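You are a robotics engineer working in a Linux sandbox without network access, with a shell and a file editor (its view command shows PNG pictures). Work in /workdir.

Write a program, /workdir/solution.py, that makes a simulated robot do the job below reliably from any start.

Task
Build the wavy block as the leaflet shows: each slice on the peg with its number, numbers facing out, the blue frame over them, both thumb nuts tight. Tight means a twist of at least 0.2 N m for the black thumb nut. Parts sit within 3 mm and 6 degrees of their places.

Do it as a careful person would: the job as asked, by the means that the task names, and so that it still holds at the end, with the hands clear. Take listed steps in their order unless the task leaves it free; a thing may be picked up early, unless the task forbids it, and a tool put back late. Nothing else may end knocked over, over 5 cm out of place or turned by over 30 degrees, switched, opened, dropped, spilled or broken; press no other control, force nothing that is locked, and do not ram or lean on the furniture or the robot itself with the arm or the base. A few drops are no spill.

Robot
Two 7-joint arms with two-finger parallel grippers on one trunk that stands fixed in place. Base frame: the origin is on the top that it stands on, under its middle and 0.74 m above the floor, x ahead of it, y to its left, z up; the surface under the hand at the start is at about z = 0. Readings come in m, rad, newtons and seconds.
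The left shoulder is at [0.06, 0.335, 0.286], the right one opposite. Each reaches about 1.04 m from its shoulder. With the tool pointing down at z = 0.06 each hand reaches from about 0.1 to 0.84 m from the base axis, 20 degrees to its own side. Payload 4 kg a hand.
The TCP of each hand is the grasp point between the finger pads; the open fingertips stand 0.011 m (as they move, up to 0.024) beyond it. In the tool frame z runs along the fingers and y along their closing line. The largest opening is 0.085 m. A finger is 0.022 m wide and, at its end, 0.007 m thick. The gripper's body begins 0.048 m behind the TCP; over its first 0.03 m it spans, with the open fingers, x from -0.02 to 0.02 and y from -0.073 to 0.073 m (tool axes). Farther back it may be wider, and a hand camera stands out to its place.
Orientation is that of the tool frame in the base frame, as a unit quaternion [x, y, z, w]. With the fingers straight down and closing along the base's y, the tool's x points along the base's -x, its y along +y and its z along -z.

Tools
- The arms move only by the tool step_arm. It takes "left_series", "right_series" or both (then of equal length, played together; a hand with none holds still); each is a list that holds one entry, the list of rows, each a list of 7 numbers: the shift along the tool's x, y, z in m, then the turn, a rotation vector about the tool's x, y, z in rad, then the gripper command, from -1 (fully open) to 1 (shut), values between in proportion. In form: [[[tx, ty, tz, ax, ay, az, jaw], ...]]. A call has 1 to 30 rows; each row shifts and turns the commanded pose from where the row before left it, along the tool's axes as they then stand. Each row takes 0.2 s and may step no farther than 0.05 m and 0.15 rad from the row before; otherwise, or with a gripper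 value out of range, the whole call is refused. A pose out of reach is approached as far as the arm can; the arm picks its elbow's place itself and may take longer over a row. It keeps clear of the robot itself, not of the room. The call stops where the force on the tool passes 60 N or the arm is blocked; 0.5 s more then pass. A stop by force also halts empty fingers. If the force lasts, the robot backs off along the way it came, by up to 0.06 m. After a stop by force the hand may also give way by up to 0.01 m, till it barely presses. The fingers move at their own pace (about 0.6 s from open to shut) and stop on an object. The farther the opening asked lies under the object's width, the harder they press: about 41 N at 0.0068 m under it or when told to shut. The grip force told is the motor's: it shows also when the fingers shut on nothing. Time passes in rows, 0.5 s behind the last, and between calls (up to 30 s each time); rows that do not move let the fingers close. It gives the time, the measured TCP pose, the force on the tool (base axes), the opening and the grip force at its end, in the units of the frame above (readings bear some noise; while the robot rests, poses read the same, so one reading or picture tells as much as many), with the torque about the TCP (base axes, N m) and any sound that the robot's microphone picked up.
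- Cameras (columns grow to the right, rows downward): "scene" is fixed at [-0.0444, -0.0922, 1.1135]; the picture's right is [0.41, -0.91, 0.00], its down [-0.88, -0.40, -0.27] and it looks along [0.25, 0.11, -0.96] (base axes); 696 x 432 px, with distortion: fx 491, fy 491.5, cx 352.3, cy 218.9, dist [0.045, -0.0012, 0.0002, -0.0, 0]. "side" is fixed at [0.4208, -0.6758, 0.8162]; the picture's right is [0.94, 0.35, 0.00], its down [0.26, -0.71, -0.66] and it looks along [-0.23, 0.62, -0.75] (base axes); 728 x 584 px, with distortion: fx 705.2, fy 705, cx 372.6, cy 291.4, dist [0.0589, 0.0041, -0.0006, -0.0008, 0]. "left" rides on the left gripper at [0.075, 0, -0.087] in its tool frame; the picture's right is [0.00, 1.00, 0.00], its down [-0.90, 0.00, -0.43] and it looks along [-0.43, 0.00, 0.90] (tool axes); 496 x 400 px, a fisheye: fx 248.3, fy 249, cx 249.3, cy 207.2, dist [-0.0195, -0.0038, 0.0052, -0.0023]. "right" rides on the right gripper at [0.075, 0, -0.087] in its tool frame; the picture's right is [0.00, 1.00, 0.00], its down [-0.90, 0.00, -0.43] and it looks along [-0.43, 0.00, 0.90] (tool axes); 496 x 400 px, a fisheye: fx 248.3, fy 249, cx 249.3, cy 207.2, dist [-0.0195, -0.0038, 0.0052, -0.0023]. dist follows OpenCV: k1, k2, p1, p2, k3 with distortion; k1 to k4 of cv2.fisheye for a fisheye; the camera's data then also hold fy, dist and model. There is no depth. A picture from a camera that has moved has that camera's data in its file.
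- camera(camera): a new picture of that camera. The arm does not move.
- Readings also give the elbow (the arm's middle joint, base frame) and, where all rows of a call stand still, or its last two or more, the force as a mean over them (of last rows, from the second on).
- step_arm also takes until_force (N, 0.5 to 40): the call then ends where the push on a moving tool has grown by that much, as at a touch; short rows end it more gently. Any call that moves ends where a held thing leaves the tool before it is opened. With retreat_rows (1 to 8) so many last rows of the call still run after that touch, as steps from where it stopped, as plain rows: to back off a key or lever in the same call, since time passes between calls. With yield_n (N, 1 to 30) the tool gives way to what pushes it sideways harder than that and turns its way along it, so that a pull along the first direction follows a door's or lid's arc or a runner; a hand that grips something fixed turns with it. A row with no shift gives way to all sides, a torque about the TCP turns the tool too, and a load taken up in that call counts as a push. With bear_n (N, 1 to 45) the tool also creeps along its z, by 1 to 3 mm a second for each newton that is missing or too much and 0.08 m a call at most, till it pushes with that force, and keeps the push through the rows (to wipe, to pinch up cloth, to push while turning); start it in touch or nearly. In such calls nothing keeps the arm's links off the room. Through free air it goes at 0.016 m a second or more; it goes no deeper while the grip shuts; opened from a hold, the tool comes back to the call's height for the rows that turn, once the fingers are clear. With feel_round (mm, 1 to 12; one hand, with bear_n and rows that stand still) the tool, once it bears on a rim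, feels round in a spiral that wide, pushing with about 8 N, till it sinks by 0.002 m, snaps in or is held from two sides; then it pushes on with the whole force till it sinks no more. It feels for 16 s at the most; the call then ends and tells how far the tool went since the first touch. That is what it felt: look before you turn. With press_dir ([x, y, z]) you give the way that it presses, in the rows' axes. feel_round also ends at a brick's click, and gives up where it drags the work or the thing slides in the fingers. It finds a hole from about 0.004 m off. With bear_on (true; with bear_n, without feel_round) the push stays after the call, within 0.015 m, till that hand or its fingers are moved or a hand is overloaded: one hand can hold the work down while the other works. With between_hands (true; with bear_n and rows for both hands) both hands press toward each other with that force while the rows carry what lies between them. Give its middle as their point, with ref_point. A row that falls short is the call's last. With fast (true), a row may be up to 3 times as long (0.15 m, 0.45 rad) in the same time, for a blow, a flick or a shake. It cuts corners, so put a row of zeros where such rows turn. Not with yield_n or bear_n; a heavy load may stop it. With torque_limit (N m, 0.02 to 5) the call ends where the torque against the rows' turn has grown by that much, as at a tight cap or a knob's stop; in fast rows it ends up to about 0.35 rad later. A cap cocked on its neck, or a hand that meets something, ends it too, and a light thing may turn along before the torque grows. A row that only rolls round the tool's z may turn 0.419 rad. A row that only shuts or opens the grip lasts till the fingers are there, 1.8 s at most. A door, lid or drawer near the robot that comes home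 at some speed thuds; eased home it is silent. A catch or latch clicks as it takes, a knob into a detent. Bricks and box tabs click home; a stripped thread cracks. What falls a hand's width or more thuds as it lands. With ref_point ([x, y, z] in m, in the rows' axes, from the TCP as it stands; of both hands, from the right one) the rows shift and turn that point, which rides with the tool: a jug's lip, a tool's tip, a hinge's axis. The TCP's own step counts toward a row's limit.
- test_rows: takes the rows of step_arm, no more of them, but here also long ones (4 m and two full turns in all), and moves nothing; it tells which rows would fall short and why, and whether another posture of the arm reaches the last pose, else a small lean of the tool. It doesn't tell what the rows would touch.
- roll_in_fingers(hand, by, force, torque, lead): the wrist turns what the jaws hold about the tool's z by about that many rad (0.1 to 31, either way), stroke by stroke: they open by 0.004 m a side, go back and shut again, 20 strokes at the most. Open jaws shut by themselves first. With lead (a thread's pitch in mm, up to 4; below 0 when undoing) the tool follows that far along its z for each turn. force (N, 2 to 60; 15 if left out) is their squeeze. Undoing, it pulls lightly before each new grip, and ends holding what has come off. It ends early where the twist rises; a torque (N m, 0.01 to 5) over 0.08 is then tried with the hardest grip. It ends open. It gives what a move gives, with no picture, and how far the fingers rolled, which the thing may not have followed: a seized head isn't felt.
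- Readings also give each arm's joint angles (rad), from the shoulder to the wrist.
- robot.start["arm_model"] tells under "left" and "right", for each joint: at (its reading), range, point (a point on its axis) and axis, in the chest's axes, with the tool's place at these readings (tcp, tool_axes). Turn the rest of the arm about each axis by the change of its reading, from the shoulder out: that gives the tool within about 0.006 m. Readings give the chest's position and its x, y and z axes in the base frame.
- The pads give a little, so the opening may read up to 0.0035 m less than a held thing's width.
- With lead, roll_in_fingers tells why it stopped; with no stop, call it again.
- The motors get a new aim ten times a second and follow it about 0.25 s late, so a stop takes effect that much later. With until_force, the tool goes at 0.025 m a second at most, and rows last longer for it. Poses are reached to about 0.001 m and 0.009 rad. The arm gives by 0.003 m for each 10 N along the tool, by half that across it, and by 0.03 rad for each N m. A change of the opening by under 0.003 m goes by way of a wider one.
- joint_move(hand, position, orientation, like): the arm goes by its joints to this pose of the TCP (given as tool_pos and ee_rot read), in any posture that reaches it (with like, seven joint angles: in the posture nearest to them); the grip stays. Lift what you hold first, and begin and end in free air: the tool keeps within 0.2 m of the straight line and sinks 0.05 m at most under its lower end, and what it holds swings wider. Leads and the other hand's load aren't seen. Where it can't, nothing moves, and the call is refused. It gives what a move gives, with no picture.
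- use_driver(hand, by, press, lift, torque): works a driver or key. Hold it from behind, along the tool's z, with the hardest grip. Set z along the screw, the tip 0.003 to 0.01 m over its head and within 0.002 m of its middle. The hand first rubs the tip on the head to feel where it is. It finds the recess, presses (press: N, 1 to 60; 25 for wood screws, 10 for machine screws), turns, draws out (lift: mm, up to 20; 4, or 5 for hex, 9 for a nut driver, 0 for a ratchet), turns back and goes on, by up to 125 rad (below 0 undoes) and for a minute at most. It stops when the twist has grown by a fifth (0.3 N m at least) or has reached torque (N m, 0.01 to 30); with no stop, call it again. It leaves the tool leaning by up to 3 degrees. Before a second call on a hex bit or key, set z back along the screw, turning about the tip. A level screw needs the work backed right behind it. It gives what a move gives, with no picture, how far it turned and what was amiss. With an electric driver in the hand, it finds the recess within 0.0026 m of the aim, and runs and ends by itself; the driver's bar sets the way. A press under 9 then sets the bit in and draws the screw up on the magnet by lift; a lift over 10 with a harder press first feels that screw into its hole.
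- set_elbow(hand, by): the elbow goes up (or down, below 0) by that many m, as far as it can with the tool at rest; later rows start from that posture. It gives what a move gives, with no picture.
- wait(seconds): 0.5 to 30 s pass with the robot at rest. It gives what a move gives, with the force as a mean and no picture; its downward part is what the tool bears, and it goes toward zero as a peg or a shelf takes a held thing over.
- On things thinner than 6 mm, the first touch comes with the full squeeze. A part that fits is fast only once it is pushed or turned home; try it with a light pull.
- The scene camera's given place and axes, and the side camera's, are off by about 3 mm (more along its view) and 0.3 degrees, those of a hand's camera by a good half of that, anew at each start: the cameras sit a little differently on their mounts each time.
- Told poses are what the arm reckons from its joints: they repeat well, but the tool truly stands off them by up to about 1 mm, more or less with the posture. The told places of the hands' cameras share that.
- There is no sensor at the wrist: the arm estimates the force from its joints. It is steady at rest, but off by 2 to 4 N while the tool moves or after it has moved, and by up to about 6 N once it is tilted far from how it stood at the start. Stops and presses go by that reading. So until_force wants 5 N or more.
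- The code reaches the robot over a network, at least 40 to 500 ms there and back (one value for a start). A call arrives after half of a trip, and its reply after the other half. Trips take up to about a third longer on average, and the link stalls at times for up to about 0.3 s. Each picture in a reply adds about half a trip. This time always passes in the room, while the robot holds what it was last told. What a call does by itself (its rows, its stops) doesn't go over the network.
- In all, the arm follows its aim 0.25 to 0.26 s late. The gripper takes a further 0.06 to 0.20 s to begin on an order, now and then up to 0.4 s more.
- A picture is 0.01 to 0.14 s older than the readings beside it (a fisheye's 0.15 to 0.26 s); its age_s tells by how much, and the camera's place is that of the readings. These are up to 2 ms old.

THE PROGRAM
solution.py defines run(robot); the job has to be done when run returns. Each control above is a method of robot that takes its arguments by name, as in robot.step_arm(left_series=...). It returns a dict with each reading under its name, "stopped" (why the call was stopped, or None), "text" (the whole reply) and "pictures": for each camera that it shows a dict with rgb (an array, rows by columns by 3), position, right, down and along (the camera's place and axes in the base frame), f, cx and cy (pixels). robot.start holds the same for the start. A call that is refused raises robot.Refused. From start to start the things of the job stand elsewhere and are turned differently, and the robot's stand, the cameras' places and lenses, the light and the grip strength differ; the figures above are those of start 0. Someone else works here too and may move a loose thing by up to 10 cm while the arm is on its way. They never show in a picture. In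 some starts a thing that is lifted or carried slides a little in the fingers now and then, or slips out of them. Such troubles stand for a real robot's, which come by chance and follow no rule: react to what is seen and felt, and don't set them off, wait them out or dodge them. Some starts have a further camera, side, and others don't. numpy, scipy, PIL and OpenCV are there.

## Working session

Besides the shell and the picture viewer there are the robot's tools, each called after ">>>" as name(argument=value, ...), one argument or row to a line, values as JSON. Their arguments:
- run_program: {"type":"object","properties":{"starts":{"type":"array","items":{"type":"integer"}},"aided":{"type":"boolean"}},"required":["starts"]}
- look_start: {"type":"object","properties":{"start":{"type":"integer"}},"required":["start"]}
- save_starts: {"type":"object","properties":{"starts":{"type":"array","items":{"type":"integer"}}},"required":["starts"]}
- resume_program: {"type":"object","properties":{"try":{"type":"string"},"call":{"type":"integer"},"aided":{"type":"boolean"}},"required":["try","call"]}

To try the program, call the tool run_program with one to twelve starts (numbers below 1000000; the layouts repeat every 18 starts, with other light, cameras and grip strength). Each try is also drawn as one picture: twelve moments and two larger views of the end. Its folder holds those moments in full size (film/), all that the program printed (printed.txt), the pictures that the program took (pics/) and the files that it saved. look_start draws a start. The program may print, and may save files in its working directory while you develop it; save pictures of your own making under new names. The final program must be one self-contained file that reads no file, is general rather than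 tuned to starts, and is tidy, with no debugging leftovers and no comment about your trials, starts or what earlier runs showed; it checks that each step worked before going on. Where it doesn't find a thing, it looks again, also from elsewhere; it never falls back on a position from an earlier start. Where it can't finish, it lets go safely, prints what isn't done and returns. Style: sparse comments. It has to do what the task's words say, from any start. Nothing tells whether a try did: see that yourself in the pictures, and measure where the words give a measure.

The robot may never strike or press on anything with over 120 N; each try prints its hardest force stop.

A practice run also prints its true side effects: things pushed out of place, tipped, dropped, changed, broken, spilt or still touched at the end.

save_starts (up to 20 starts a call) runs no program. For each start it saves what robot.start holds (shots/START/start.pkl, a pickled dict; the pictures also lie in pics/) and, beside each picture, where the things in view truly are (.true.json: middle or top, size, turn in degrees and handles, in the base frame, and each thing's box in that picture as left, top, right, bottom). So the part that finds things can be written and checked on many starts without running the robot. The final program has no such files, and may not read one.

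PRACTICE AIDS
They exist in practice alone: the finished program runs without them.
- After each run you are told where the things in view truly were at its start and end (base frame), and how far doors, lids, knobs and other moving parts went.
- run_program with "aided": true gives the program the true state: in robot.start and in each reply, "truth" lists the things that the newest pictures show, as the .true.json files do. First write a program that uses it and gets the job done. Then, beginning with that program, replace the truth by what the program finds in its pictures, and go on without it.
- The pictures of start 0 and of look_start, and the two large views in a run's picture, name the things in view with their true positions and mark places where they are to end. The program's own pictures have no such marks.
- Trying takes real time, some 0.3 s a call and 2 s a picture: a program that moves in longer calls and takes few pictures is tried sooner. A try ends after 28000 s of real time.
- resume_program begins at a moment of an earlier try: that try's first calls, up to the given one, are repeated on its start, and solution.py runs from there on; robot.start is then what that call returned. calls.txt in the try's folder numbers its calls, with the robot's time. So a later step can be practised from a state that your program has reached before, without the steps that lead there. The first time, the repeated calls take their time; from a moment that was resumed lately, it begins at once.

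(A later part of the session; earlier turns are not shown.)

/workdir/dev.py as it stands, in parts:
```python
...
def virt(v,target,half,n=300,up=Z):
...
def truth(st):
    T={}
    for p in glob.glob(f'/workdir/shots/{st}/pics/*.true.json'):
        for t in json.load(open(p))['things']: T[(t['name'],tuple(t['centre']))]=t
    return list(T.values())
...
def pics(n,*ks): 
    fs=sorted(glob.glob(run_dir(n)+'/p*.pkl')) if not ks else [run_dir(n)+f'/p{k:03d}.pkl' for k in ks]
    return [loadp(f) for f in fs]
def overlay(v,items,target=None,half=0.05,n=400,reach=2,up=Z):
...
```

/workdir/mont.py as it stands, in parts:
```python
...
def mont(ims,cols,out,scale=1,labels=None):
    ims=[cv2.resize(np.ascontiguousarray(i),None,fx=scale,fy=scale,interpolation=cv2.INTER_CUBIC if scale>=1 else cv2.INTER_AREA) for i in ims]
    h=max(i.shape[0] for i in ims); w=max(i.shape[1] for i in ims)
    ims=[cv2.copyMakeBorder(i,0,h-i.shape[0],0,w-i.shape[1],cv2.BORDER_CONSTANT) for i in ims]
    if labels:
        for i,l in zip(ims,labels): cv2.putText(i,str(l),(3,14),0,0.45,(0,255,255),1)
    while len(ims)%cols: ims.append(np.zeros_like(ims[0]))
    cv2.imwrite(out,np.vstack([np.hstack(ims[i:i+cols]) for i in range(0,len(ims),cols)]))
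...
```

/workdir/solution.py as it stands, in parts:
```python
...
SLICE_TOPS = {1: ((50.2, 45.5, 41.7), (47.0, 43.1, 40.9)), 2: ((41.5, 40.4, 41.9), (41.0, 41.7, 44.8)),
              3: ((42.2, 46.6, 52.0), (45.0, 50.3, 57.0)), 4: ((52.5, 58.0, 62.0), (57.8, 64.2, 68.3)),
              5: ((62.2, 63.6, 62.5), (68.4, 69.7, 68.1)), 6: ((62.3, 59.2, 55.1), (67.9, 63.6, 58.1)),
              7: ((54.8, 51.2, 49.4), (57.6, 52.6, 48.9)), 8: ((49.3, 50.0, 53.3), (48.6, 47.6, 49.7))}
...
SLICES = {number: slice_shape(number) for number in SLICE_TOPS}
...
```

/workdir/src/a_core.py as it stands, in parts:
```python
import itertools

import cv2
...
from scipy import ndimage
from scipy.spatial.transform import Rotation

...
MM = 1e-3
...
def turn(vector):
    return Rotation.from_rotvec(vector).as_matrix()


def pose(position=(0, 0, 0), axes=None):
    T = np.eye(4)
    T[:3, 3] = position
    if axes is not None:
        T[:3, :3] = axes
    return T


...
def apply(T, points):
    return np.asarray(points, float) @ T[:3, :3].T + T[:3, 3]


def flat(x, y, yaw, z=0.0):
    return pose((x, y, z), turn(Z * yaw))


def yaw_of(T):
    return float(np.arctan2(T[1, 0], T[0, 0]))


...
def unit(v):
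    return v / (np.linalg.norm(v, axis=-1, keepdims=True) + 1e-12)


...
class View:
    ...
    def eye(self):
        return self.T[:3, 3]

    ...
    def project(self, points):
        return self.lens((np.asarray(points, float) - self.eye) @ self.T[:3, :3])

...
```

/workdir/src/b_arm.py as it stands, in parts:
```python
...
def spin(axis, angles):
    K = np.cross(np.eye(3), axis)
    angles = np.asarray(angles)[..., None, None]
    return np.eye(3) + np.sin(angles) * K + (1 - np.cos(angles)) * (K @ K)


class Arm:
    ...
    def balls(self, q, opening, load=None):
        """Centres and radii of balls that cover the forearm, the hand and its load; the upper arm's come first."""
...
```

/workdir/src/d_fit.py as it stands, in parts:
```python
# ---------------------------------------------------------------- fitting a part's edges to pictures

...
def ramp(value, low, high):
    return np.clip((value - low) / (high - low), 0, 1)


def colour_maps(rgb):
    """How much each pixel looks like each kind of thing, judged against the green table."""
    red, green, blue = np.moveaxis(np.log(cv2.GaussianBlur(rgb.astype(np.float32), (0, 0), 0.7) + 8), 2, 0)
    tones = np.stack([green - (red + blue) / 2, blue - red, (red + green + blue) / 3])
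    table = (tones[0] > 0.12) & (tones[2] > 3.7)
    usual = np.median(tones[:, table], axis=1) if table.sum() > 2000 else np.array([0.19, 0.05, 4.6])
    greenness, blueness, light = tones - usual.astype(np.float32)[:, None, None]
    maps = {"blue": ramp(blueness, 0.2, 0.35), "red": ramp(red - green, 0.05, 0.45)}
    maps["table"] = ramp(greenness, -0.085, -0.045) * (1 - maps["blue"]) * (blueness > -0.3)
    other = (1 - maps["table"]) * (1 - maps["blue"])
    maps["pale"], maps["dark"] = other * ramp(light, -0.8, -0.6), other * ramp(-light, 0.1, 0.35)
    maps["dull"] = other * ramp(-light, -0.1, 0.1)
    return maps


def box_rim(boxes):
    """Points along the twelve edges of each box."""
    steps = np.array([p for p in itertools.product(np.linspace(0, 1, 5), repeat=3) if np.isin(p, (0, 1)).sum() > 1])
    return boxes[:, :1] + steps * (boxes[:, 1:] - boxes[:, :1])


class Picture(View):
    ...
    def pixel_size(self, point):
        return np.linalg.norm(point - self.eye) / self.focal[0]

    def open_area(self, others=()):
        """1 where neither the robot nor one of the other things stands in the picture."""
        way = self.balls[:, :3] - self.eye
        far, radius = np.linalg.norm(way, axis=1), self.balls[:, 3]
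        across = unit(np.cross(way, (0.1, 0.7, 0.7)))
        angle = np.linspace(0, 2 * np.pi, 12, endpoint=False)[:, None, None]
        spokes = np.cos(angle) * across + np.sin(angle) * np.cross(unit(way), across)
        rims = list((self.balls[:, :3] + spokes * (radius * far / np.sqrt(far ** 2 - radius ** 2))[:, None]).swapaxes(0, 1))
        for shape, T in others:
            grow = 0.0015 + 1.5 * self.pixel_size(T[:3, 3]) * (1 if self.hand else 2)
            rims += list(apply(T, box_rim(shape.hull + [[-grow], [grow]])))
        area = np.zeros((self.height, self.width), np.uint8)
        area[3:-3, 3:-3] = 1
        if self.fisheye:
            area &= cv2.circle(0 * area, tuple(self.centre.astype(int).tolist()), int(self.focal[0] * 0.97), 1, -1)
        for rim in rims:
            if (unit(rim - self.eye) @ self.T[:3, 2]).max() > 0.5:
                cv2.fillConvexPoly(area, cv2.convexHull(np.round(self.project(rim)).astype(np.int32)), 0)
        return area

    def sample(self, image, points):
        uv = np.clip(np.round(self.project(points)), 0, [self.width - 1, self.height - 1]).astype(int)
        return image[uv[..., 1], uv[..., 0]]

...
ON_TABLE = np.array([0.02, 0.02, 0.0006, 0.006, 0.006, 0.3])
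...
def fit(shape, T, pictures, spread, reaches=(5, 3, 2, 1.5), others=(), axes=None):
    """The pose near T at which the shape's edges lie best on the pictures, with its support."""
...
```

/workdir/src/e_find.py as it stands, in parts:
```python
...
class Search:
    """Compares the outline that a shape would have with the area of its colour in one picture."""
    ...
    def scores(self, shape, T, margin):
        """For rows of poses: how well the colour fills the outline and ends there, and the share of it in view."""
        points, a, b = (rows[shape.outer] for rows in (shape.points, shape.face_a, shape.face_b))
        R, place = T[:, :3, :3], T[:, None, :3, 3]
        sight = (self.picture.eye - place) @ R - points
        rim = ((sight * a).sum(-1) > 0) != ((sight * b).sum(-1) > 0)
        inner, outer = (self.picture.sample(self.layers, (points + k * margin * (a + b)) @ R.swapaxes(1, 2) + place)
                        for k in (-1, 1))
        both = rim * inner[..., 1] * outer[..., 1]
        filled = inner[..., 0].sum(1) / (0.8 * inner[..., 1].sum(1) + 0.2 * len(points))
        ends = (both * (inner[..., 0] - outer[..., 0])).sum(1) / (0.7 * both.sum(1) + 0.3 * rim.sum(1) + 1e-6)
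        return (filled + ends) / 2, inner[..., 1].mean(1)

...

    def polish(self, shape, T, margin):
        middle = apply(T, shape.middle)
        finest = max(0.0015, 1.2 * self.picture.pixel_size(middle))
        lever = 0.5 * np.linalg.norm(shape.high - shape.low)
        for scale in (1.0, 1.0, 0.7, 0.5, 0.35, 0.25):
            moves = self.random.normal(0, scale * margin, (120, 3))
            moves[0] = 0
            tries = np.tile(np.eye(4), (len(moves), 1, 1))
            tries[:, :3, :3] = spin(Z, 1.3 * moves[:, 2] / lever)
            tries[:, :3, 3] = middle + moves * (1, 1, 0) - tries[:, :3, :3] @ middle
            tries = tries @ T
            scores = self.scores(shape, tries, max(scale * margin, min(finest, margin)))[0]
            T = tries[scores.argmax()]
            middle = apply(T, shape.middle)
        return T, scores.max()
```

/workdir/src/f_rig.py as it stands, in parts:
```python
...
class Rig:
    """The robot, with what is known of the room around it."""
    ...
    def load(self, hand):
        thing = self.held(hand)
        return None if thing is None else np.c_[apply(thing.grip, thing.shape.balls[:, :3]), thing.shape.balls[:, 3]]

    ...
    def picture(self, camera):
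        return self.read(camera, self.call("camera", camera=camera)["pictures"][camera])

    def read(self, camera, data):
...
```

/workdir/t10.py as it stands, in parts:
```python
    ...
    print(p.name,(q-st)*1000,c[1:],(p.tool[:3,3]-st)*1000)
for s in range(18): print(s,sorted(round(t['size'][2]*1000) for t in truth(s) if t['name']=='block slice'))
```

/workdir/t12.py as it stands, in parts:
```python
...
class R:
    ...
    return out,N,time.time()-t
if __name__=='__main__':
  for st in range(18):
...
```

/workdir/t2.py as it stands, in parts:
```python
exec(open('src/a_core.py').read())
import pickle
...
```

```bash
cd /workdir && python3 - <<'E'
s=open('src/d_fit.py').read()
a=s.index('    def open_area'); b=s.index('    def sample')
s=s[:a]+'''    def cover(self, area, rims):
        for rim in rims:
            if (unit(rim - self.eye) @ self.T[:3, 2]).max() > 0.5:
                cv2.fillConvexPoly(area, cv2.convexHull(np.round(self.project(rim)).astype(np.int32)), 0)
        return area

    @functools.cached_property
    def past_robot(self):
        area = np.zeros((self.height, self.width), np.uint8)
        area[3:-3, 3:-3] = 1
        if self.fisheye:
            area &= cv2.circle(0 * area, tuple(self.centre.astype(int).tolist()), int(self.focal[0] * 0.97), 1, -1)
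        way = self.balls[:, :3] - self.eye
        far, radius = np.linalg.norm(way, axis=1), self.balls[:, 3]
        across = unit(np.cross(way, (0.1, 0.7, 0.7)))
        angle = np.linspace(0, 2 * np.pi, 12, endpoint=False)[:, None, None]
        spokes = np.cos(angle) * across + np.sin(angle) * np.cross(unit(way), across)
        rims = self.balls[:, :3] + spokes * (radius * far / np.sqrt(far ** 2 - radius ** 2))[:, None]
        return self.cover(area, rims.swapaxes(0, 1))

    def open_area(self, others=()):
        """1 where neither the robot nor one of the other things stands in the picture."""
        area = self.past_robot.copy()
        for shape, T in others:
            grow = 0.001 + self.pixel_size(T[:3, 3]) * (1.5 if self.hand else 3)
            self.cover(area, apply(T, box_rim(shape.hull + [[-grow], [grow]])))
        return area

'''+s[b:]
s=s.replace('''"red": ramp(red - green, 0.05, 0.45)}''','''"red": red - green}''')
open('src/d_fit.py','w').write(s)
s=open('src/a_core.py').read()
s=s.replace('import itertools\n','import functools\nimport itertools\n').replace('from scipy.spatial','from scipy.optimize import linear_sum_assignment\nfrom scipy.spatial')
open('src/a_core.py','w').write(s)
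E
cat > t13.py <<'E'
from dev import *
from t12 import R
HALF=pose(axes=turn(Z*np.pi))
def tr_things(st):
    tr=[t for t in json.load(open(f'shots/{st}/pics/000_scene.true.json'))['things']]
    allt=truth(st); out=[]
    # order by the file lists
    order=[]
    for f in sorted(glob.glob(f'shots/{st}/pics/*.true.json')):
        order.append([tuple(t['centre']) for t in json.load(open(f))['things'] if t['name']=='block slice'])
    sl=[t for t in allt if t['name']=='block slice']; res={}
    for h,ns in ((51,[1]),(44,[2]),(57,[3,7]),(68,[4,6]),(70,[5]),(53,[8])):
        c=[t for t in sl if round(t['size'][2]*1000)==h]
        if len(c)==2:
            a,b=[tuple(t['centre']) for t in c]; ok=False
            for o in order:
                if a in o and b in o:
                    ok=True
                    if o.index(a)>o.index(b): c=c[::-1]
                    break
            if not ok:
                for o in order:
                    for k,u in enumerate((a,b)):
                        if u in o:
                            hs=[round([t for t in sl if tuple(t['centre'])==v][0]['size'][2]*1000) for v in o]
                            if 70 in hs and not ok:
                                ok=True; first=o.index(u)<hs.index(70)
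                                if first!=(k==0): c=c[::-1]
            assert ok,(st,h)
        for n,t in zip(ns,c): res[n]=flat(*t['centre'][:2],np.radians(t['yaw']))
    return res
def redscore(p,shape,T):
    pts=apply(T,np.r_[shape.red_line,shape.roof]); uv=p.project(pts).astype(np.float32)
    v=cv2.remap(p.colours['red'],uv[None,:,0],uv[None,:,1],cv2.INTER_LINEAR)[0]; n=len(shape.red_line)
    return v[:n].mean()-np.median(v[n:])
def evaluate(p,T,others):
    S=Search(p,'pale',others); out=np.zeros((8,2,3))
    for n,sh in SLICES.items():
        Tp,sp=S.polish(sh,T,0.004)
        for f in (0,1):
            Tf,sup,c=fit(sh,Tp@HALF if f else Tp,[p],ON_TABLE,reaches=(3,2,1.5),others=others)
            out[n-1,f]=S.scores(sh,Tf[None],max(.0012,p.pixel_size(T[:3,3])))[0][0],sup,redscore(p,sh,Tf)
    return out,S.scores(SLICES[7],T[None],.003)[1][0]
if __name__=='__main__':
    rows=[]
    def doit(tag,p,sl,extra):
        for n,T in sl.items():
            others=[(SLICES[m],U) for m,U in sl.items() if m!=n]+extra
            if Search(p,'pale',others).scores(SLICES[n],T[None],.003)[1][0]<0.5: continue
            o,share=evaluate(p,T,others); rows.append((tag,n,p.pixel_size(T[:3,3]),share,o))
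    t0=time.time()
    for st in range(18):
        rig=Rig(R(st)); sl=tr_things(st)
        for cam in ('left','right')+(('scene',) if st<6 else ()): doit(f'{st}{cam}',rig.read(cam,rig.state['pictures'][cam]),sl,[])
    sl=tr_things(0)
    for p in pics(5,1,2,3,4,18,19,20,21,22)+pics(6,5,12,15): doit(p.name,p,sl,[])
    print(time.time()-t0,len(rows)); pickle.dump(rows,open('ident.pkl','wb'))
    for tag,n,px,share,o in sorted(rows,key=lambda r:r[2]):
        tot=o[...,0]+o[...,1]+np.clip(o[...,2]/.3,0,1)*.5; t=tot[n-1,0]; tot2=tot.copy(); tot2[n-1,0]=-9; k=np.unravel_index(tot2.argmax(),tot2.shape)
        print(f'{tag:8s} n={n} px={px*1000:.2f} share={share:.2f} true={o[n-1,0].round(2)} rival={k[0]+1},{k[1]} {o[k].round(2)} margin={t-tot2.max():.2f}')
E
python3 t13.py > t13.txt; head -1 t13.txt; tail -n +2 t13.txt | awk 'NR<50 || NR%4==0 || /margin=-/'
```

```text
45.198556900024414 208
p015     n=4 px=0.77 share=0.84 true=[0.85 0.77 0.6 ] rival=7,1 [0.88 0.61 0.23] margin=0.25
p012     n=2 px=0.81 share=0.62 true=[0.56 0.33 0.18] rival=5,0 [0.41 0.49 0.24] margin=-0.09
p022     n=1 px=0.92 share=1.00 true=[0.75 0.87 0.66] rival=8,1 [0.72 0.56 0.1 ] margin=0.67
p022     n=5 px=1.12 share=1.00 true=[0.64 0.88 0.29] rival=5,1 [ 0.62  0.66 -0.  ] margin=0.72
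p012     n=4 px=1.13 share=1.00 true=[0.62 0.63 0.04] rival=6,1 [0.54 0.49 0.14] margin=0.06
p002     n=2 px=1.14 share=1.00 true=[0.49 0.84 0.36] rival=2,1 [ 0.5   0.63 -0.  ] margin=0.70
p021     n=2 px=1.14 share=1.00 true=[0.46 0.84 0.37] rival=2,1 [ 0.52  0.5  -0.  ] margin=0.78
p004     n=2 px=1.17 share=1.00 true=[0.62 0.92 0.29] rival=2,1 [ 0.6   0.81 -0.  ] margin=0.61
p019     n=2 px=1.18 share=1.00 true=[0.6  0.89 0.29] rival=2,1 [ 0.57  0.79 -0.  ] margin=0.62
p015     n=2 px=1.21 share=0.68 true=[0.35 0.48 0.31] rival=8,0 [0.45 0.36 0.1 ] margin=0.34
p003     n=2 px=1.29 share=1.00 true=[0.48 0.91 0.23] rival=2,1 [ 0.4   0.73 -0.01] margin=0.64
p020     n=2 px=1.29 share=1.00 true=[0.47 0.89 0.26] rival=2,1 [ 0.45  0.7  -0.  ] margin=0.63
p003     n=4 px=1.32 share=0.54 true=[0.71 0.81 0.02] rival=6,1 [0.72 0.8  0.05] margin=-0.04
p022     n=6 px=1.32 share=1.00 true=[0.73 0.38 0.02] rival=4,1 [0.61 0.56 0.04] margin=-0.09
12right  n=5 px=1.38 share=1.00 true=[0.67 0.85 0.36] rival=8,0 [0.6  0.39 0.3 ] margin=0.54
p018     n=4 px=1.39 share=1.00 true=[0.82 0.88 0.04] rival=7,0 [0.77 0.67 0.02] margin=0.30
p001     n=4 px=1.39 share=1.00 true=[0.87 0.9  0.04] rival=6,1 [0.85 0.69 0.04] margin=0.23
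7right   n=6 px=1.43 share=1.00 true=[0.72 0.5  0.05] rival=3,0 [0.61 0.6  0.19] margin=-0.22
p003     n=3 px=1.43 share=0.98 true=[0.68 0.79 0.04] rival=2,1 [0.63 0.68 0.01] margin=0.21
p020     n=3 px=1.43 share=0.98 true=[0.69 0.84 0.05] rival=2,1 [0.66 0.7  0.01] margin=0.24
12right  n=1 px=1.43 share=1.00 true=[0.67 0.79 0.31] rival=7,0 [0.73 0.52 0.25] margin=0.28
7right   n=1 px=1.43 share=1.00 true=[0.68 0.9  0.26] rival=7,0 [0.69 0.75 0.25] margin=0.14
3right   n=1 px=1.45 share=1.00 true=[0.82 0.84 0.27] rival=7,0 [0.85 0.7  0.23] margin=0.19
p018     n=6 px=1.46 share=0.62 true=[0.72 0.62 0.  ] rival=5,0 [0.7  0.62 0.  ] margin=0.02
p001     n=6 px=1.46 share=0.62 true=[0.57 0.72 0.  ] rival=6,1 [ 0.62  0.75 -0.01] margin=-0.08
p020     n=6 px=1.47 share=0.75 true=[0.51 0.61 0.  ] rival=4,1 [0.6  0.75 0.  ] margin=-0.22
p003     n=6 px=1.47 share=0.73 true=[0.63 0.79 0.  ] rival=4,1 [0.69 0.81 0.  ] margin=-0.07
10right  n=1 px=1.49 share=1.00 true=[0.67 0.79 0.22] rival=2,1 [0.67 0.72 0.06] margin=0.35
10right  n=3 px=1.50 share=1.00 true=[0.89 0.66 0.19] rival=1,1 [0.86 0.66 0.04] margin=0.27
p019     n=4 px=1.51 share=0.91 true=[0.63 0.77 0.01] rival=5,1 [0.66 0.79 0.01] margin=-0.06
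p004     n=4 px=1.51 share=0.88 true=[0.69 0.84 0.  ] rival=5,1 [ 0.69  0.84 -0.  ] margin=0.01
10right  n=5 px=1.51 share=0.98 true=[0.71 0.71 0.23] rival=2,0 [0.62 0.54 0.14] margin=0.40
13left   n=2 px=1.51 share=1.00 true=[0.7  0.81 0.31] rival=8,0 [0.68 0.53 0.25] margin=0.38
p021     n=3 px=1.51 share=0.91 true=[0.62 0.83 0.02] rival=7,1 [0.58 0.76 0.06] margin=0.04
p002     n=3 px=1.51 share=0.86 true=[0.46 0.89 0.03] rival=7,1 [0.46 0.89 0.05] margin=-0.03
13left   n=7 px=1.51 share=0.93 true=[0.83 0.69 0.33] rival=1,0 [0.77 0.53 0.33] margin=0.22
15right  n=1 px=1.52 share=1.00 true=[0.73 0.82 0.37] rival=7,0 [0.77 0.66 0.36] margin=0.12
12right  n=3 px=1.52 share=0.64 true=[0.82 0.79 0.09] rival=1,1 [0.76 0.74 0.04] margin=0.20
15right  n=6 px=1.53 share=1.00 true=[0.81 0.83 0.41] rival=2,1 [0.69 0.52 0.26] margin=0.49
p005     n=2 px=1.54 share=0.46 true=[0.26 0.57 0.02] rival=8,1 [0.43 0.63 0.  ] margin=-0.19
p022     n=3 px=1.54 share=0.89 true=[0.66 0.37 0.11] rival=1,1 [0.65 0.45 0.01] margin=0.10
16right  n=6 px=1.57 share=1.00 true=[0.58 0.88 0.27] rival=4,0 [0.61 0.85 0.05] margin=0.37
0right   n=5 px=1.57 share=1.00 true=[0.82 0.8  0.3 ] rival=8,0 [0.71 0.57 0.3 ] margin=0.34
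13left   n=4 px=1.60 share=0.57 true=[0.8  0.72 0.01] rival=6,1 [0.81 0.64 0.03] margin=0.05
16right  n=5 px=1.60 share=1.00 true=[0.9  0.81 0.26] rival=8,0 [0.74 0.71 0.24] margin=0.28
2left    n=2 px=1.62 share=1.00 true=[0.92 0.81 0.31] rival=1,1 [0.92 0.68 0.05] margin=0.53
p021     n=6 px=1.63 share=0.54 true=[ 0.46  0.72 -0.01] rival=5,0 [0.44 0.74 0.01] margin=-0.02
0left    n=4 px=1.63 share=1.00 true=[0.92 0.81 0.17] rival=6,1 [0.89 0.67 0.05] margin=0.37
6right   n=1 px=1.64 share=1.00 true=[0.69 0.71 0.21] rival=7,0 [0.78 0.49 0.18] margin=0.18
1left    n=4 px=1.66 share=1.00 true=[0.94 0.78 0.23] rival=6,1 [0.9  0.65 0.05] margin=0.47
16right  n=3 px=1.68 share=1.00 true=[0.72 0.79 0.13] rival=1,1 [0.72 0.77 0.03] margin=0.18
1right   n=5 px=1.72 share=1.00 true=[0.91 0.69 0.19] rival=5,1 [ 0.92  0.57 -0.01] margin=0.43
6right   n=6 px=1.73 share=0.57 true=[0.55 0.79 0.01] rival=4,0 [0.65 0.71 0.  ] margin=-0.01
5right   n=3 px=1.73 share=1.00 true=[0.72 0.77 0.21] rival=6,0 [0.82 0.55 0.08] margin=0.35
8right   n=1 px=1.74 share=1.00 true=[0.6  0.75 0.24] rival=4,0 [0.68 0.83 0.22] margin=-0.13
1left    n=2 px=1.74 share=0.50 true=[0.74 0.76 0.  ] rival=2,1 [0.7  0.72 0.03] margin=0.04
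12left   n=8 px=1.76 share=1.00 true=[0.9  0.79 0.28] rival=2,0 [0.79 0.55 0.28] margin=0.37
4left    n=8 px=1.80 share=1.00 true=[0.7  0.83 0.16] rival=7,1 [0.75 0.75 0.04] margin=0.23
4left    n=3 px=1.83 share=0.54 true=[0.61 0.74 0.  ] rival=7,1 [0.63 0.71 0.01] margin=-0.01
16left   n=8 px=1.83 share=1.00 true=[0.77 0.71 0.23] rival=2,0 [0.75 0.62 0.23] margin=0.12
p001     n=5 px=1.84 share=0.82 true=[0.8  0.83 0.09] rival=5,1 [0.79 0.83 0.01] margin=0.14
2left    n=4 px=1.85 share=1.00 true=[0.94 0.8  0.07] rival=6,1 [0.94 0.67 0.03] margin=0.21
0left    n=7 px=1.88 share=1.00 true=[0.76 0.76 0.17] rival=1,0 [0.76 0.59 0.18] margin=0.17
4right   n=5 px=1.90 share=1.00 true=[0.83 0.81 0.24] rival=6,1 [0.77 0.67 0.11] margin=0.42
4left    n=4 px=1.91 share=1.00 true=[0.86 0.84 0.08] rival=6,1 [0.87 0.72 0.03] margin=0.20
14left   n=4 px=1.93 share=0.54 true=[0.55 0.64 0.  ] rival=6,1 [ 0.68  0.64 -0.02] margin=-0.12
17left   n=3 px=1.93 share=1.00 true=[0.75 0.7  0.18] rival=8,1 [0.85 0.5  0.15] margin=0.15
4left    n=7 px=1.94 share=0.57 true=[0.69 0.73 0.06] rival=1,1 [0.65 0.66 0.05] margin=0.12
17left   n=8 px=1.97 share=1.00 true=[0.9  0.78 0.14] rival=7,1 [0.92 0.67 0.03] margin=0.27
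13left   n=5 px=1.97 share=0.82 true=[0.79 0.54 0.03] rival=6,1 [ 0.76  0.75 -0.  ] margin=-0.13
16left   n=2 px=1.99 share=1.00 true=[0.92 0.8  0.17] rival=1,1 [0.89 0.73 0.04] margin=0.32
6right   n=3 px=2.02 share=0.98 true=[0.77 0.76 0.16] rival=1,1 [0.79 0.7  0.04] margin=0.24
6left    n=7 px=2.04 share=1.00 true=[0.8  0.81 0.22] rival=4,0 [0.86 0.71 0.07] margin=0.29
9left    n=1 px=2.06 share=1.00 true=[0.74 0.89 0.16] rival=8,1 [0.79 0.73 0.06] margin=0.27
7left    n=7 px=2.08 share=0.84 true=[0.88 0.84 0.11] rival=8,1 [0.88 0.73 0.05] margin=0.22
8left    n=1 px=2.10 share=0.96 true=[0.94 0.82 0.06] rival=2,1 [0.91 0.69 0.03] margin=0.20
9left    n=5 px=2.12 share=1.00 true=[0.89 0.93 0.14] rival=6,1 [0.8  0.75 0.08] margin=0.36
3left    n=6 px=2.15 share=1.00 true=[0.87 0.94 0.05] rival=4,1 [0.87 0.79 0.03] margin=0.18
5scene   n=2 px=2.18 share=1.00 true=[0.82 0.87 0.22] rival=8,0 [0.79 0.65 0.19] margin=0.32
5scene   n=8 px=2.22 share=1.00 true=[0.84 0.88 0.22] rival=2,0 [0.84 0.87 0.22] margin=0.02
5scene   n=3 px=2.25 share=0.89 true=[0.84 0.79 0.27] rival=5,1 [0.83 0.71 0.09] margin=0.37
5right   n=2 px=2.28 share=0.48 true=[0.6  0.71 0.09] rival=5,1 [0.6  0.66 0.1 ] margin=0.04
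0scene   n=2 px=2.32 share=1.00 true=[0.8  0.86 0.15] rival=8,0 [0.76 0.81 0.15] margin=0.10
6left    n=1 px=2.33 share=1.00 true=[0.83 0.82 0.12] rival=8,1 [0.85 0.73 0.05] margin=0.18
4scene   n=4 px=2.36 share=1.00 true=[0.94 0.76 0.1 ] rival=6,1 [0.95 0.66 0.04] margin=0.20
3scene   n=3 px=2.41 share=1.00 true=[0.89 0.74 0.14] rival=1,1 [0.9  0.77 0.04] margin=0.13
3scene   n=2 px=2.46 share=0.59 true=[0.59 0.69 0.  ] rival=1,1 [0.7  0.77 0.06] margin=-0.27
3left    n=1 px=2.49 share=1.00 true=[0.82 0.71 0.1 ] rival=2,1 [0.84 0.58 0.03] margin=0.22
1scene   n=8 px=2.53 share=1.00 true=[0.83 0.88 0.21] rival=5,0 [0.88 0.85 0.2 ] margin=-0.01
3scene   n=6 px=2.60 share=1.00 true=[0.94 0.81 0.08] rival=4,1 [0.94 0.74 0.02] margin=0.17
0scene   n=7 px=2.61 share=1.00 true=[0.94 0.86 0.14] rival=1,0 [0.93 0.87 0.14] margin=-0.01
3scene   n=8 px=2.61 share=1.00 true=[0.91 0.73 0.13] rival=2,0 [0.9  0.8  0.13] margin=-0.06
1scene   n=2 px=2.62 share=1.00 true=[0.91 0.88 0.16] rival=8,0 [0.89 0.78 0.15] margin=0.12
1scene   n=6 px=2.83 share=0.57 true=[0.68 0.83 0.09] rival=4,1 [0.68 0.78 0.03] margin=0.15
4right   n=4 px=2.98 share=0.98 true=[0.91 0.81 0.  ] rival=6,1 [0.93 0.79 0.02] margin=-0.04
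1scene   n=3 px=3.06 share=0.89 true=[0.89 0.76 0.15] rival=8,1 [0.89 0.64 0.08] margin=0.24
2scene   n=8 px=3.37 share=1.00 true=[0.93 0.9  0.09] rival=2,0 [0.89 0.92 0.08] margin=0.02
2scene   n=4 px=3.86 share=1.00 true=[0.87 0.67 0.04] rival=7,1 [0.9  0.7  0.01] margin=-0.02
```

```bash
cd /workdir && cat > t14.py <<'E'
from t13 import *
ims=[]
def show(p,n,T):
    tgt=apply(T,SLICES[n].middle)
    Tf=fit(SLICES[n],Search(p,'pale',[]).polish(SLICES[n],T,.004)[0],[p],ON_TABLE,reaches=(3,2,1.5))[0]
    ims.append(overlay(p,[(SLICES[n],Tf)],tgt,0.06,300))
    rgb=p.rgb; p.rgb=np.uint8(255*np.dstack([p.colours['pale'],p.colours['table']*.5,p.colours['dark']])); ims.append(virt(p,tgt,0.06,300)[0]); p.rgb=rgb
sl=tr_things(0)
for p,n in ((pics(5,2)[0],2),(pics(6,12)[0],2),(pics(5,22)[0],6),(pics(5,22)[0],1),(pics(5,3)[0],3),(pics(6,15)[0],4)): show(p,n,sl[n])
for st,c,n in ((7,'right',6),(8,'right',1),(16,'right',6),(5,'right',3),(13,'left',5),(17,'left',3)):
    rig=Rig(R(st)); show(rig.read(c,rig.state['pictures'][c]),n,tr_things(st)[n])
mont(ims,6,'v/a.png',1)
E
python3 t14.py
```

```text
(no output)
```

View /workdir/v/a.png

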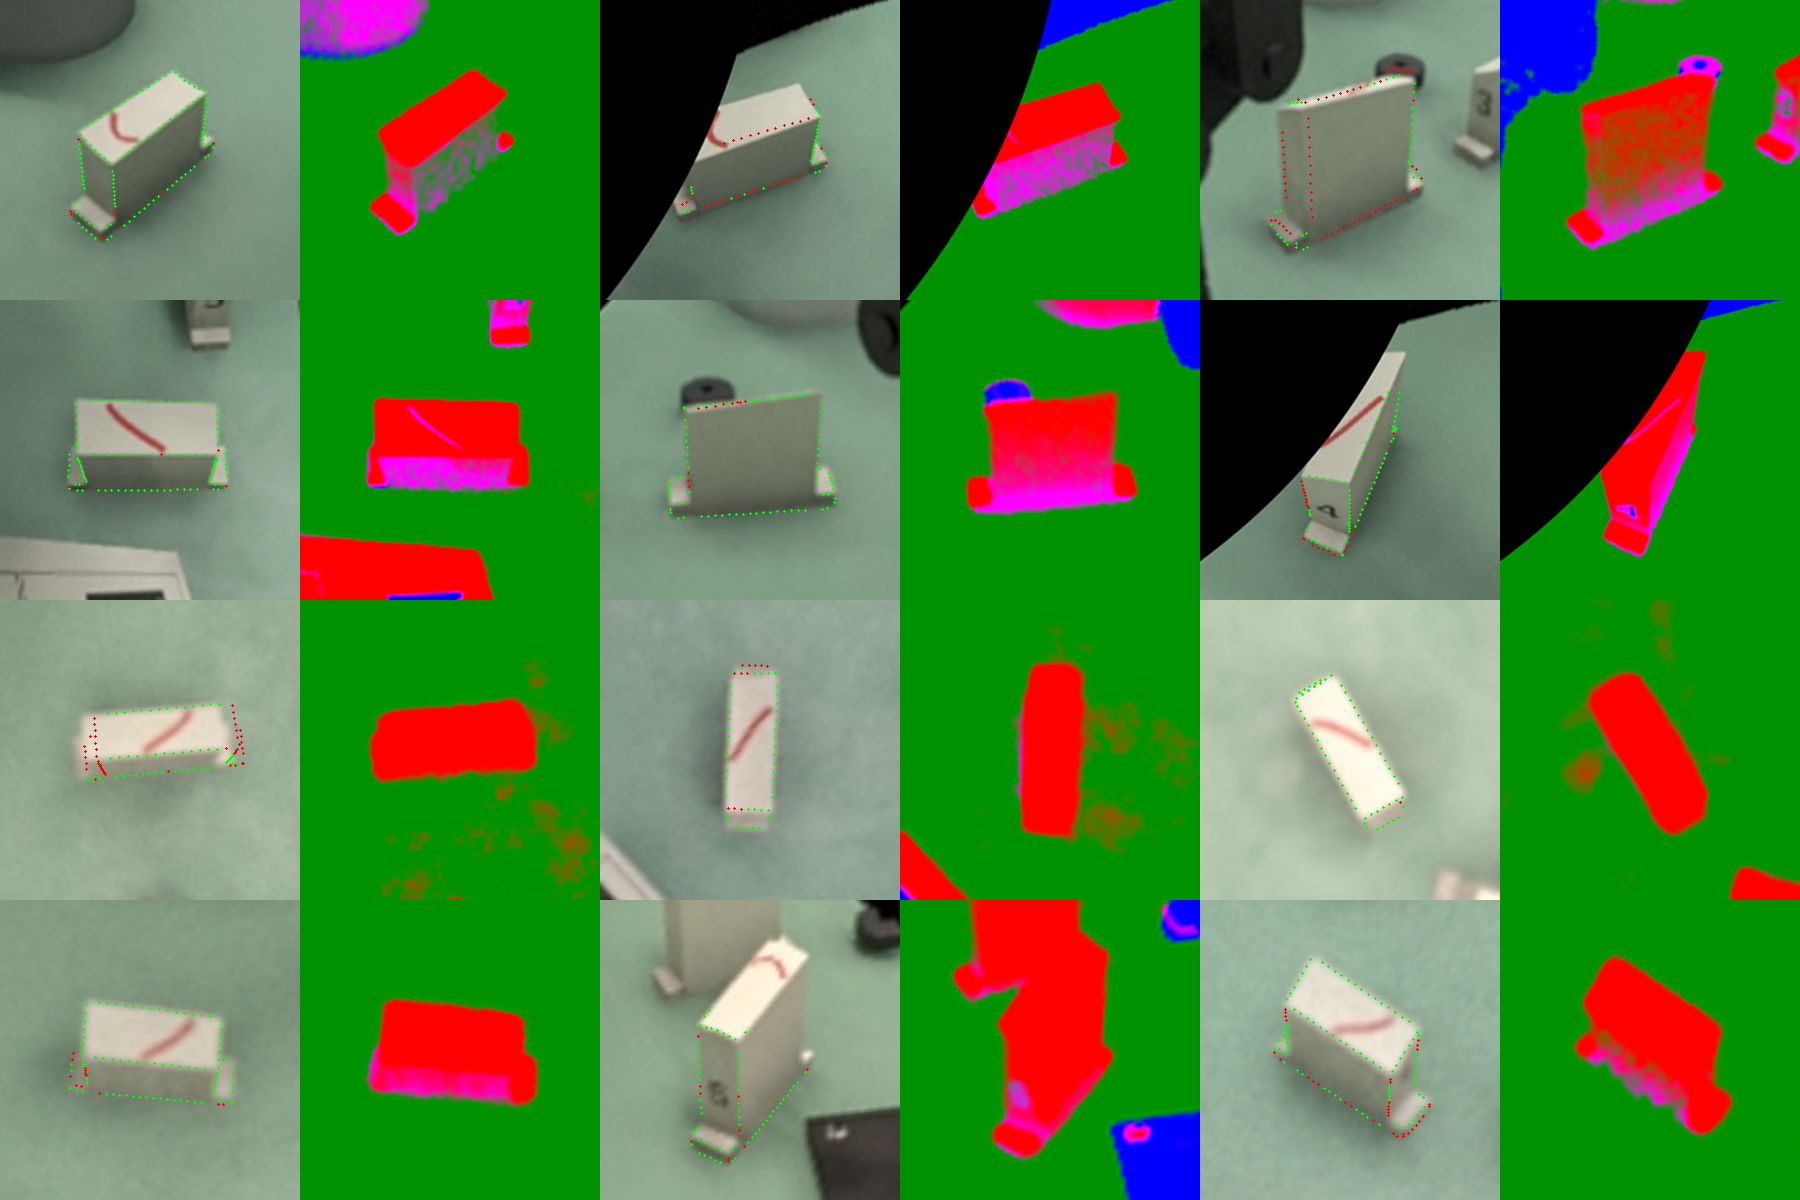

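```bash
cd /workdir && cat > t15.py <<'E'
from t13 import *
A=[];B=[]
def tones(rgb):
    red,green,blue=np.moveaxis(np.log(cv2.GaussianBlur(rgb.astype(np.float32),(0,0),0.7)+8),2,0)
    t=np.stack([green-(red+blue)/2,blue-red,(red+green+blue)/3]); m=(t[0]>0.12)&(t[2]>3.7)
    return np.moveaxis(t-np.median(t[:,m],axis=1)[:,None,None],0,2)
def doit(p,sl):
    t=tones(p.rgb)
    for n,T in sl.items():
        if p.pixel_size(T[:3,3])>.002: continue
        T,s,c=fit(SLICES[n],T,[p],ON_TABLE)
        if s<0.7: continue
        m=1-p.cover(np.ones_like(p.past_robot),apply(T,box_rim(np.array([[(-.009,-.026,0),(.009,.026,min(min(SLICE_TOPS[n]))*MM-.002)]]))))
        inn=cv2.erode(m,np.ones((5,5)))&p.past_robot; A.append(t[inn>0])
        ring=cv2.dilate(m,np.ones((61,61)))&p.open_area([(SLICES[k],flat(*U[:2,3],yaw_of(U))) for k,U in sl.items()])&cv2.erode(cv2.morphologyEx(np.uint8(t[...,0]>-.1),cv2.MORPH_CLOSE,np.ones((3,3))),np.ones((7,7)))
        B.append(t[ring>0][::3])
for st in range(18):
    rig=Rig(R(st)); sl=tr_things(st)
    for cam in ('left','right'): doit(rig.read(cam,rig.state['pictures'][cam]),sl)
sl=tr_things(0)
for p in pics(5,1,2,3,4,18,19,20,21,22)+pics(6,5,12,15): doit(p,sl)
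A=np.concatenate(A);B=np.concatenate(B);print(len(A),len(B))
ims=[]
for i,j,r in ((0,1,((-.3,.1),(-.25,.15))),(0,2,((-.3,.1),(-1,.8)))):
    h=[np.histogram2d(D[:,j],D[:,i],200,r[::-1])[0] for D in (A,B)]
    im=np.dstack([0*h[0],np.log1p(h[1])/np.log1p(h[1].max()),np.log1p(h[0])/np.log1p(h[0].max())]); ims.append(np.uint8(255*im[::-1]))
from scipy.optimize import minimize
def F(D): return np.c_[D[:,0],D[:,1],np.maximum(D[:,2],0),np.minimum(D[:,2],0),np.ones(len(D))]
FA,FB=F(A),F(B)
r=minimize(lambda w:np.logaddexp(0,FA@w).mean()+np.logaddexp(0,-FB@w).mean(),np.zeros(5)); w=r.x/r.x[0]; print(r.x,w,(FA@w>0).mean(),(FB@w<0).mean(),(A[:,0]>-.065).mean(),(B[:,0]<-.065).mean(),np.percentile(FA@w,[90,95,99]),np.percentile(FB@w,[1,5,10]))
mont(ims,2,'v/a.png',3)
E
python3 t15.py
```

```text
67646 200633
[163.0319  24.1783  24.9146  -1.6815   8.3863] [ 1.      0.1483  0.1528 -0.0103  0.0514] 0.0023652544126777637 0.0031849197290575327 0.06352186382047718 0.0015301570529274845 [-0.0401 -0.026  -0.0109] [0.0126 0.0281 0.0348]
```

View /workdir/v/a.png

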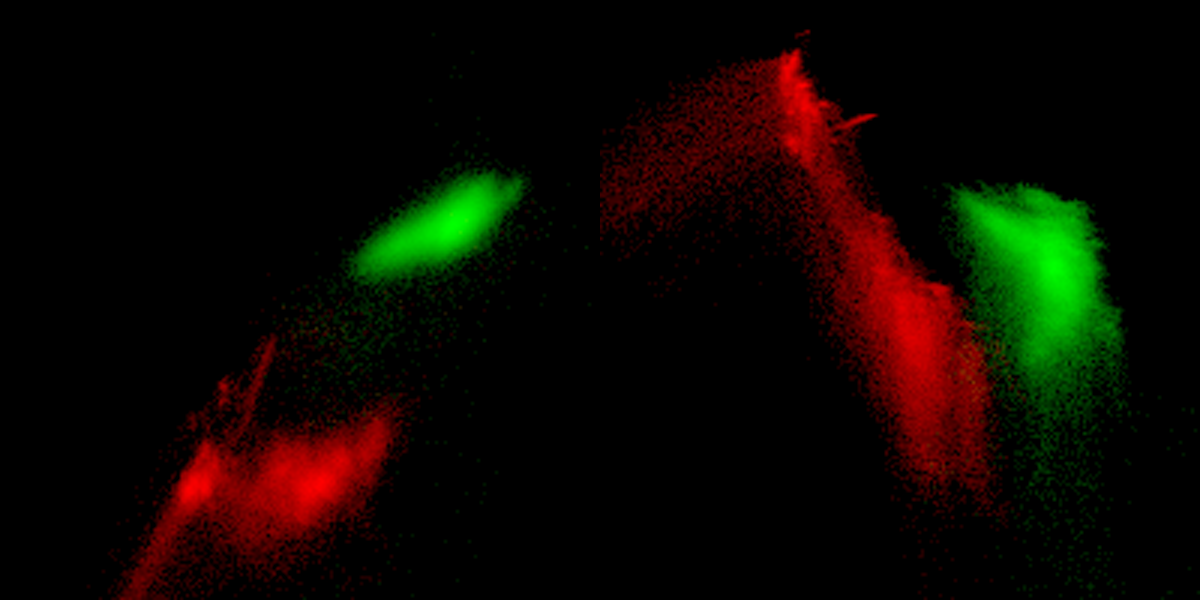

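```bash
cd /workdir && python3 - <<'E'
s=open('src/d_fit.py').read()
s=s.replace('''    maps["table"] = ramp(greenness, -0.085, -0.045) * (1 - maps["blue"]) * (blueness > -0.3)
''','''    greenness += 0.5 * np.minimum(blueness, 0) + 0.12 * np.clip(light, 0, 0.25)
    maps["table"] = ramp(greenness, -0.095, -0.055) * (1 - maps["blue"]) * (blueness > -0.3)
''')
s=s.replace('other * ramp(light, -0.8, -0.6)','other * ramp(light, -0.95, -0.7)')
open('src/d_fit.py','w').write(s)
s=open('src/e_find.py').read()
s=s.replace('''        inner, outer = (self.picture.sample(self.layers, (points + k * margin * (a + b)) @ R.swapaxes(1, 2) + place)
                        for k in (-1, 1))
''','''        step = margin * (a + b) * np.resize([0.5, 1.3, 0.9], len(points))[:, None]
        inner, outer = (self.picture.sample(self.layers, (points + k * step) @ R.swapaxes(1, 2) + place) for k in (-1, 1))
''')
a=s.index('    def polish')
s=s[:a]+'''    def polish(self, shape, T, margin):
        finest = np.clip(1.5 * self.picture.pixel_size(T[:3, 3]), 0.0015, margin)
        lever = 0.5 * np.linalg.norm(shape.high - shape.low)
        middle, centre, spread = apply(T, shape.middle), np.zeros(3), 1.3 * margin * np.array([1, 1, 1.3 / lever])

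        def moved(moves):
            tries = np.tile(np.eye(4), (len(moves), 1, 1))
            tries[:, :3, :3] = spin(Z, moves[:, 2])
            tries[:, :3, 3] = middle + moves * (1, 1, 0) - tries[:, :3, :3] @ middle
            return tries @ T

        for width in np.linspace(margin, finest, 6):
            moves = centre + spread * self.random.normal(size=(100, 3))
            best = moves[np.argsort(self.scores(shape, moved(moves), width)[0])[-10:]]
            centre, spread = best.mean(0), 0.35 * spread + 0.8 * best.std(0)
        T = moved(centre[None])
        return T[0], self.scores(shape, T, finest)[0][0]
'''
open('src/e_find.py','w').write(s)
s=open('t13.py').read()
s=s.replace("max(.0012,p.pixel_size(T[:3,3]))","max(.0015,1.5*p.pixel_size(T[:3,3]))")
open('t13.py','w').write(s)
E
python3 t13.py > t13.txt; head -1 t13.txt; tail -n +2 t13.txt | awk 'NR<20 || /margin=-/'; python3 - <<'E'
import pickle,numpy as np
rows=pickle.load(open('/workdir/ident.pkl','rb'))
for a,b,c in ((1,1,.5),(0,1,.5),(1,0,.5),(2,1,.5),(1,1,1),(2,1,1),(1,1,0)):
    for lo,hi in ((0,1.3),(1.3,1.8),(1.8,2.4),(2.4,5)):
        m=[]
        for tag,n,px,share,o in rows:
            if lo<px*1000<=hi and share>.8:
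                tot=a*o[...,0]+b*o[...,1]+c*np.clip(o[...,2]/.3,0,1); t=tot[n-1,0]; tot[n-1,0]=-9; m.append(t-tot.max())
        print((a,b,c),lo,len(m),np.round(np.percentile(m,[0,10,50]),2),(np.array(m)<0).sum(),end=' | ')
    print()
print(np.percentile([o[n-1,0] for _,n,px,share,o in rows if share>.8],[0,5,50],axis=0))
E
```

```text
45.041882276535034 207
p015     n=4 px=0.77 share=0.86 true=[0.81 0.77 0.6 ] rival=7,1 [0.84 0.61 0.23] margin=0.25
p012     n=2 px=0.81 share=0.62 true=[0.75 0.82 0.34] rival=5,0 [0.68 0.72 0.24] margin=0.27
p022     n=1 px=0.92 share=1.00 true=[0.71 0.87 0.66] rival=2,1 [0.67 0.75 0.09] margin=0.52
p022     n=5 px=1.12 share=1.00 true=[0.91 0.88 0.29] rival=5,1 [ 0.88  0.7  -0.  ] margin=0.70
p012     n=4 px=1.13 share=0.98 true=[0.7  0.62 0.04] rival=6,1 [0.67 0.53 0.15] margin=-0.06
p002     n=2 px=1.14 share=1.00 true=[0.91 0.84 0.36] rival=2,1 [ 0.86  0.64 -0.  ] margin=0.75
p021     n=2 px=1.14 share=1.00 true=[0.91 0.85 0.37] rival=2,1 [ 0.86  0.64 -0.  ] margin=0.76
p004     n=2 px=1.17 share=1.00 true=[0.88 0.92 0.29] rival=2,1 [ 0.92  0.81 -0.  ] margin=0.55
p019     n=2 px=1.18 share=1.00 true=[0.89 0.88 0.29] rival=2,1 [ 0.91  0.77 -0.  ] margin=0.57
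p015     n=2 px=1.21 share=0.68 true=[0.67 0.8  0.31] rival=3,1 [0.65 0.63 0.12] margin=0.50
p003     n=2 px=1.29 share=1.00 true=[0.95 0.9  0.23] rival=2,1 [ 0.84  0.74 -0.01] margin=0.65
p020     n=2 px=1.29 share=1.00 true=[0.88 0.89 0.26] rival=2,1 [ 0.79  0.73 -0.  ] margin=0.68
p020     n=4 px=1.32 share=0.54 true=[0.77 0.79 0.03] rival=6,1 [0.77 0.79 0.02] margin=0.02
p022     n=6 px=1.32 share=1.00 true=[0.91 0.79 0.08] rival=4,1 [0.89 0.62 0.03] margin=0.27
12right  n=5 px=1.38 share=1.00 true=[0.67 0.5  0.09] rival=5,1 [ 0.66  0.74 -0.  ] margin=-0.08
p018     n=4 px=1.39 share=1.00 true=[0.9  0.89 0.04] rival=6,1 [0.9  0.71 0.05] margin=0.17
p001     n=4 px=1.39 share=1.00 true=[0.9  0.9  0.04] rival=6,1 [0.91 0.7  0.04] margin=0.19
7right   n=6 px=1.43 share=1.00 true=[0.71 0.49 0.07] rival=4,1 [0.66 0.47 0.05] margin=0.11
p003     n=3 px=1.43 share=0.98 true=[0.85 0.81 0.04] rival=2,1 [0.87 0.67 0.01] margin=0.16
p018     n=6 px=1.46 share=0.62 true=[0.71 0.59 0.  ] rival=1,1 [0.77 0.58 0.02] margin=-0.08
p001     n=6 px=1.46 share=0.62 true=[0.81 0.82 0.  ] rival=2,1 [0.84 0.81 0.01] margin=-0.03
p020     n=6 px=1.47 share=0.75 true=[0.8  0.75 0.  ] rival=4,1 [0.85 0.75 0.  ] margin=-0.05
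p003     n=6 px=1.47 share=0.73 true=[0.79 0.79 0.  ] rival=4,1 [0.87 0.81 0.  ] margin=-0.09
p019     n=4 px=1.51 share=0.91 true=[0.8  0.77 0.01] rival=5,1 [0.83 0.8  0.01] margin=-0.07
p021     n=3 px=1.51 share=0.89 true=[0.85 0.83 0.02] rival=7,1 [0.87 0.76 0.06] margin=-0.01
p002     n=3 px=1.51 share=0.86 true=[0.82 0.89 0.03] rival=7,1 [0.87 0.89 0.05] margin=-0.08
15right  n=1 px=1.52 share=1.00 true=[0.66 0.67 0.19] rival=7,0 [0.69 0.66 0.36] margin=-0.21
p021     n=6 px=1.63 share=0.54 true=[ 0.77  0.73 -0.01] rival=2,1 [0.79 0.74 0.  ] margin=-0.02
8right   n=1 px=1.74 share=1.00 true=[0.63 0.83 0.26] rival=4,0 [0.71 0.84 0.22] margin=-0.01
1left    n=2 px=1.74 share=0.48 true=[0.75 0.76 0.  ] rival=2,1 [0.76 0.73 0.03] margin=-0.03
4left    n=3 px=1.83 share=0.54 true=[0.56 0.74 0.  ] rival=1,1 [0.57 0.74 0.01] margin=-0.03
5scene   n=8 px=2.22 share=1.00 true=[0.83 0.88 0.22] rival=2,0 [0.85 0.87 0.21] margin=-0.01
5right   n=2 px=2.28 share=0.48 true=[0.65 0.72 0.08] rival=5,1 [0.65 0.71 0.1 ] margin=-0.02
0scene   n=7 px=2.61 share=1.00 true=[0.93 0.86 0.14] rival=1,0 [0.93 0.87 0.14] margin=-0.01
4right   n=4 px=2.98 share=0.98 true=[0.88 0.83 0.01] rival=6,1 [0.9  0.79 0.02] margin=-0.02
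2scene   n=8 px=3.37 share=1.00 true=[0.92 0.9  0.09] rival=2,0 [0.92 0.92 0.08] margin=-0.01
2scene   n=7 px=3.85 share=1.00 true=[0.87 0.79 0.01] rival=1,0 [0.92 0.76 0.02] margin=-0.02
(1, 1, 0.5) 0 10 [-0.06  0.22  0.61] 1 | (1, 1, 0.5) 1.3 50 [-0.21 -0.01  0.26] 6 | (1, 1, 0.5) 1.8 94 [-0.01  0.12  0.25] 1 | (1, 1, 0.5) 2.4 29 [-0.02 -0.01  0.11] 4 | 
(0, 1, 0.5) 0 10 [-0.08  0.24  0.59] 1 | (0, 1, 0.5) 1.3 50 [-0.17  0.01  0.25] 4 | (0, 1, 0.5) 1.8 94 [0.01 0.1  0.23] 0 | (0, 1, 0.5) 2.4 29 [-0.02  0.    0.11] 2 | 
(1, 0, 0.5) 0 10 [-0.15  0.    0.43] 1 | (1, 0, 0.5) 1.3 50 [-0.22 -0.08  0.07] 12 | (1, 0, 0.5) 1.8 94 [-0.07  0.01  0.1 ] 5 | (1, 0, 0.5) 2.4 29 [-0.1  -0.01  0.03] 7 | 
(2, 1, 0.5) 0 10 [-0.03  0.19  0.64] 1 | (2, 1, 0.5) 1.3 50 [-0.24 -0.07  0.29] 8 | (2, 1, 0.5) 1.8 94 [-0.02  0.12  0.25] 1 | (2, 1, 0.5) 2.4 29 [-0.06 -0.02  0.1 ] 5 | 
(1, 1, 1) 0 10 [-0.23  0.3   1.04] 1 | (1, 1, 1) 1.3 50 [-0.39  0.    0.37] 5 | (1, 1, 1) 1.8 94 [0.   0.16 0.33] 0 | (1, 1, 1) 2.4 29 [-0.05 -0.01  0.15] 4 | 
(2, 1, 1) 0 10 [-0.21  0.28  1.09] 1 | (2, 1, 1) 1.3 50 [-0.43 -0.02  0.39] 8 | (2, 1, 1) 1.8 94 [-0.02  0.15  0.36] 1 | (2, 1, 1) 2.4 29 [-0.07 -0.01  0.16] 4 | 
(1, 1, 0) 0 10 [0.02 0.06 0.19] 0 | (1, 1, 0) 1.3 50 [-0.23 -0.06  0.07] 11 | (1, 1, 0) 1.8 94 [-0.07  0.    0.1 ] 9 | (1, 1, 0) 2.4 29 [-0.12 -0.04  0.01] 11 | 
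[[0.59758291 0.49368394 0.00474545]
 [0.69619216 0.66313649 0.03698576]
 [0.86907293 0.80613028 0.1607665 ]]
```

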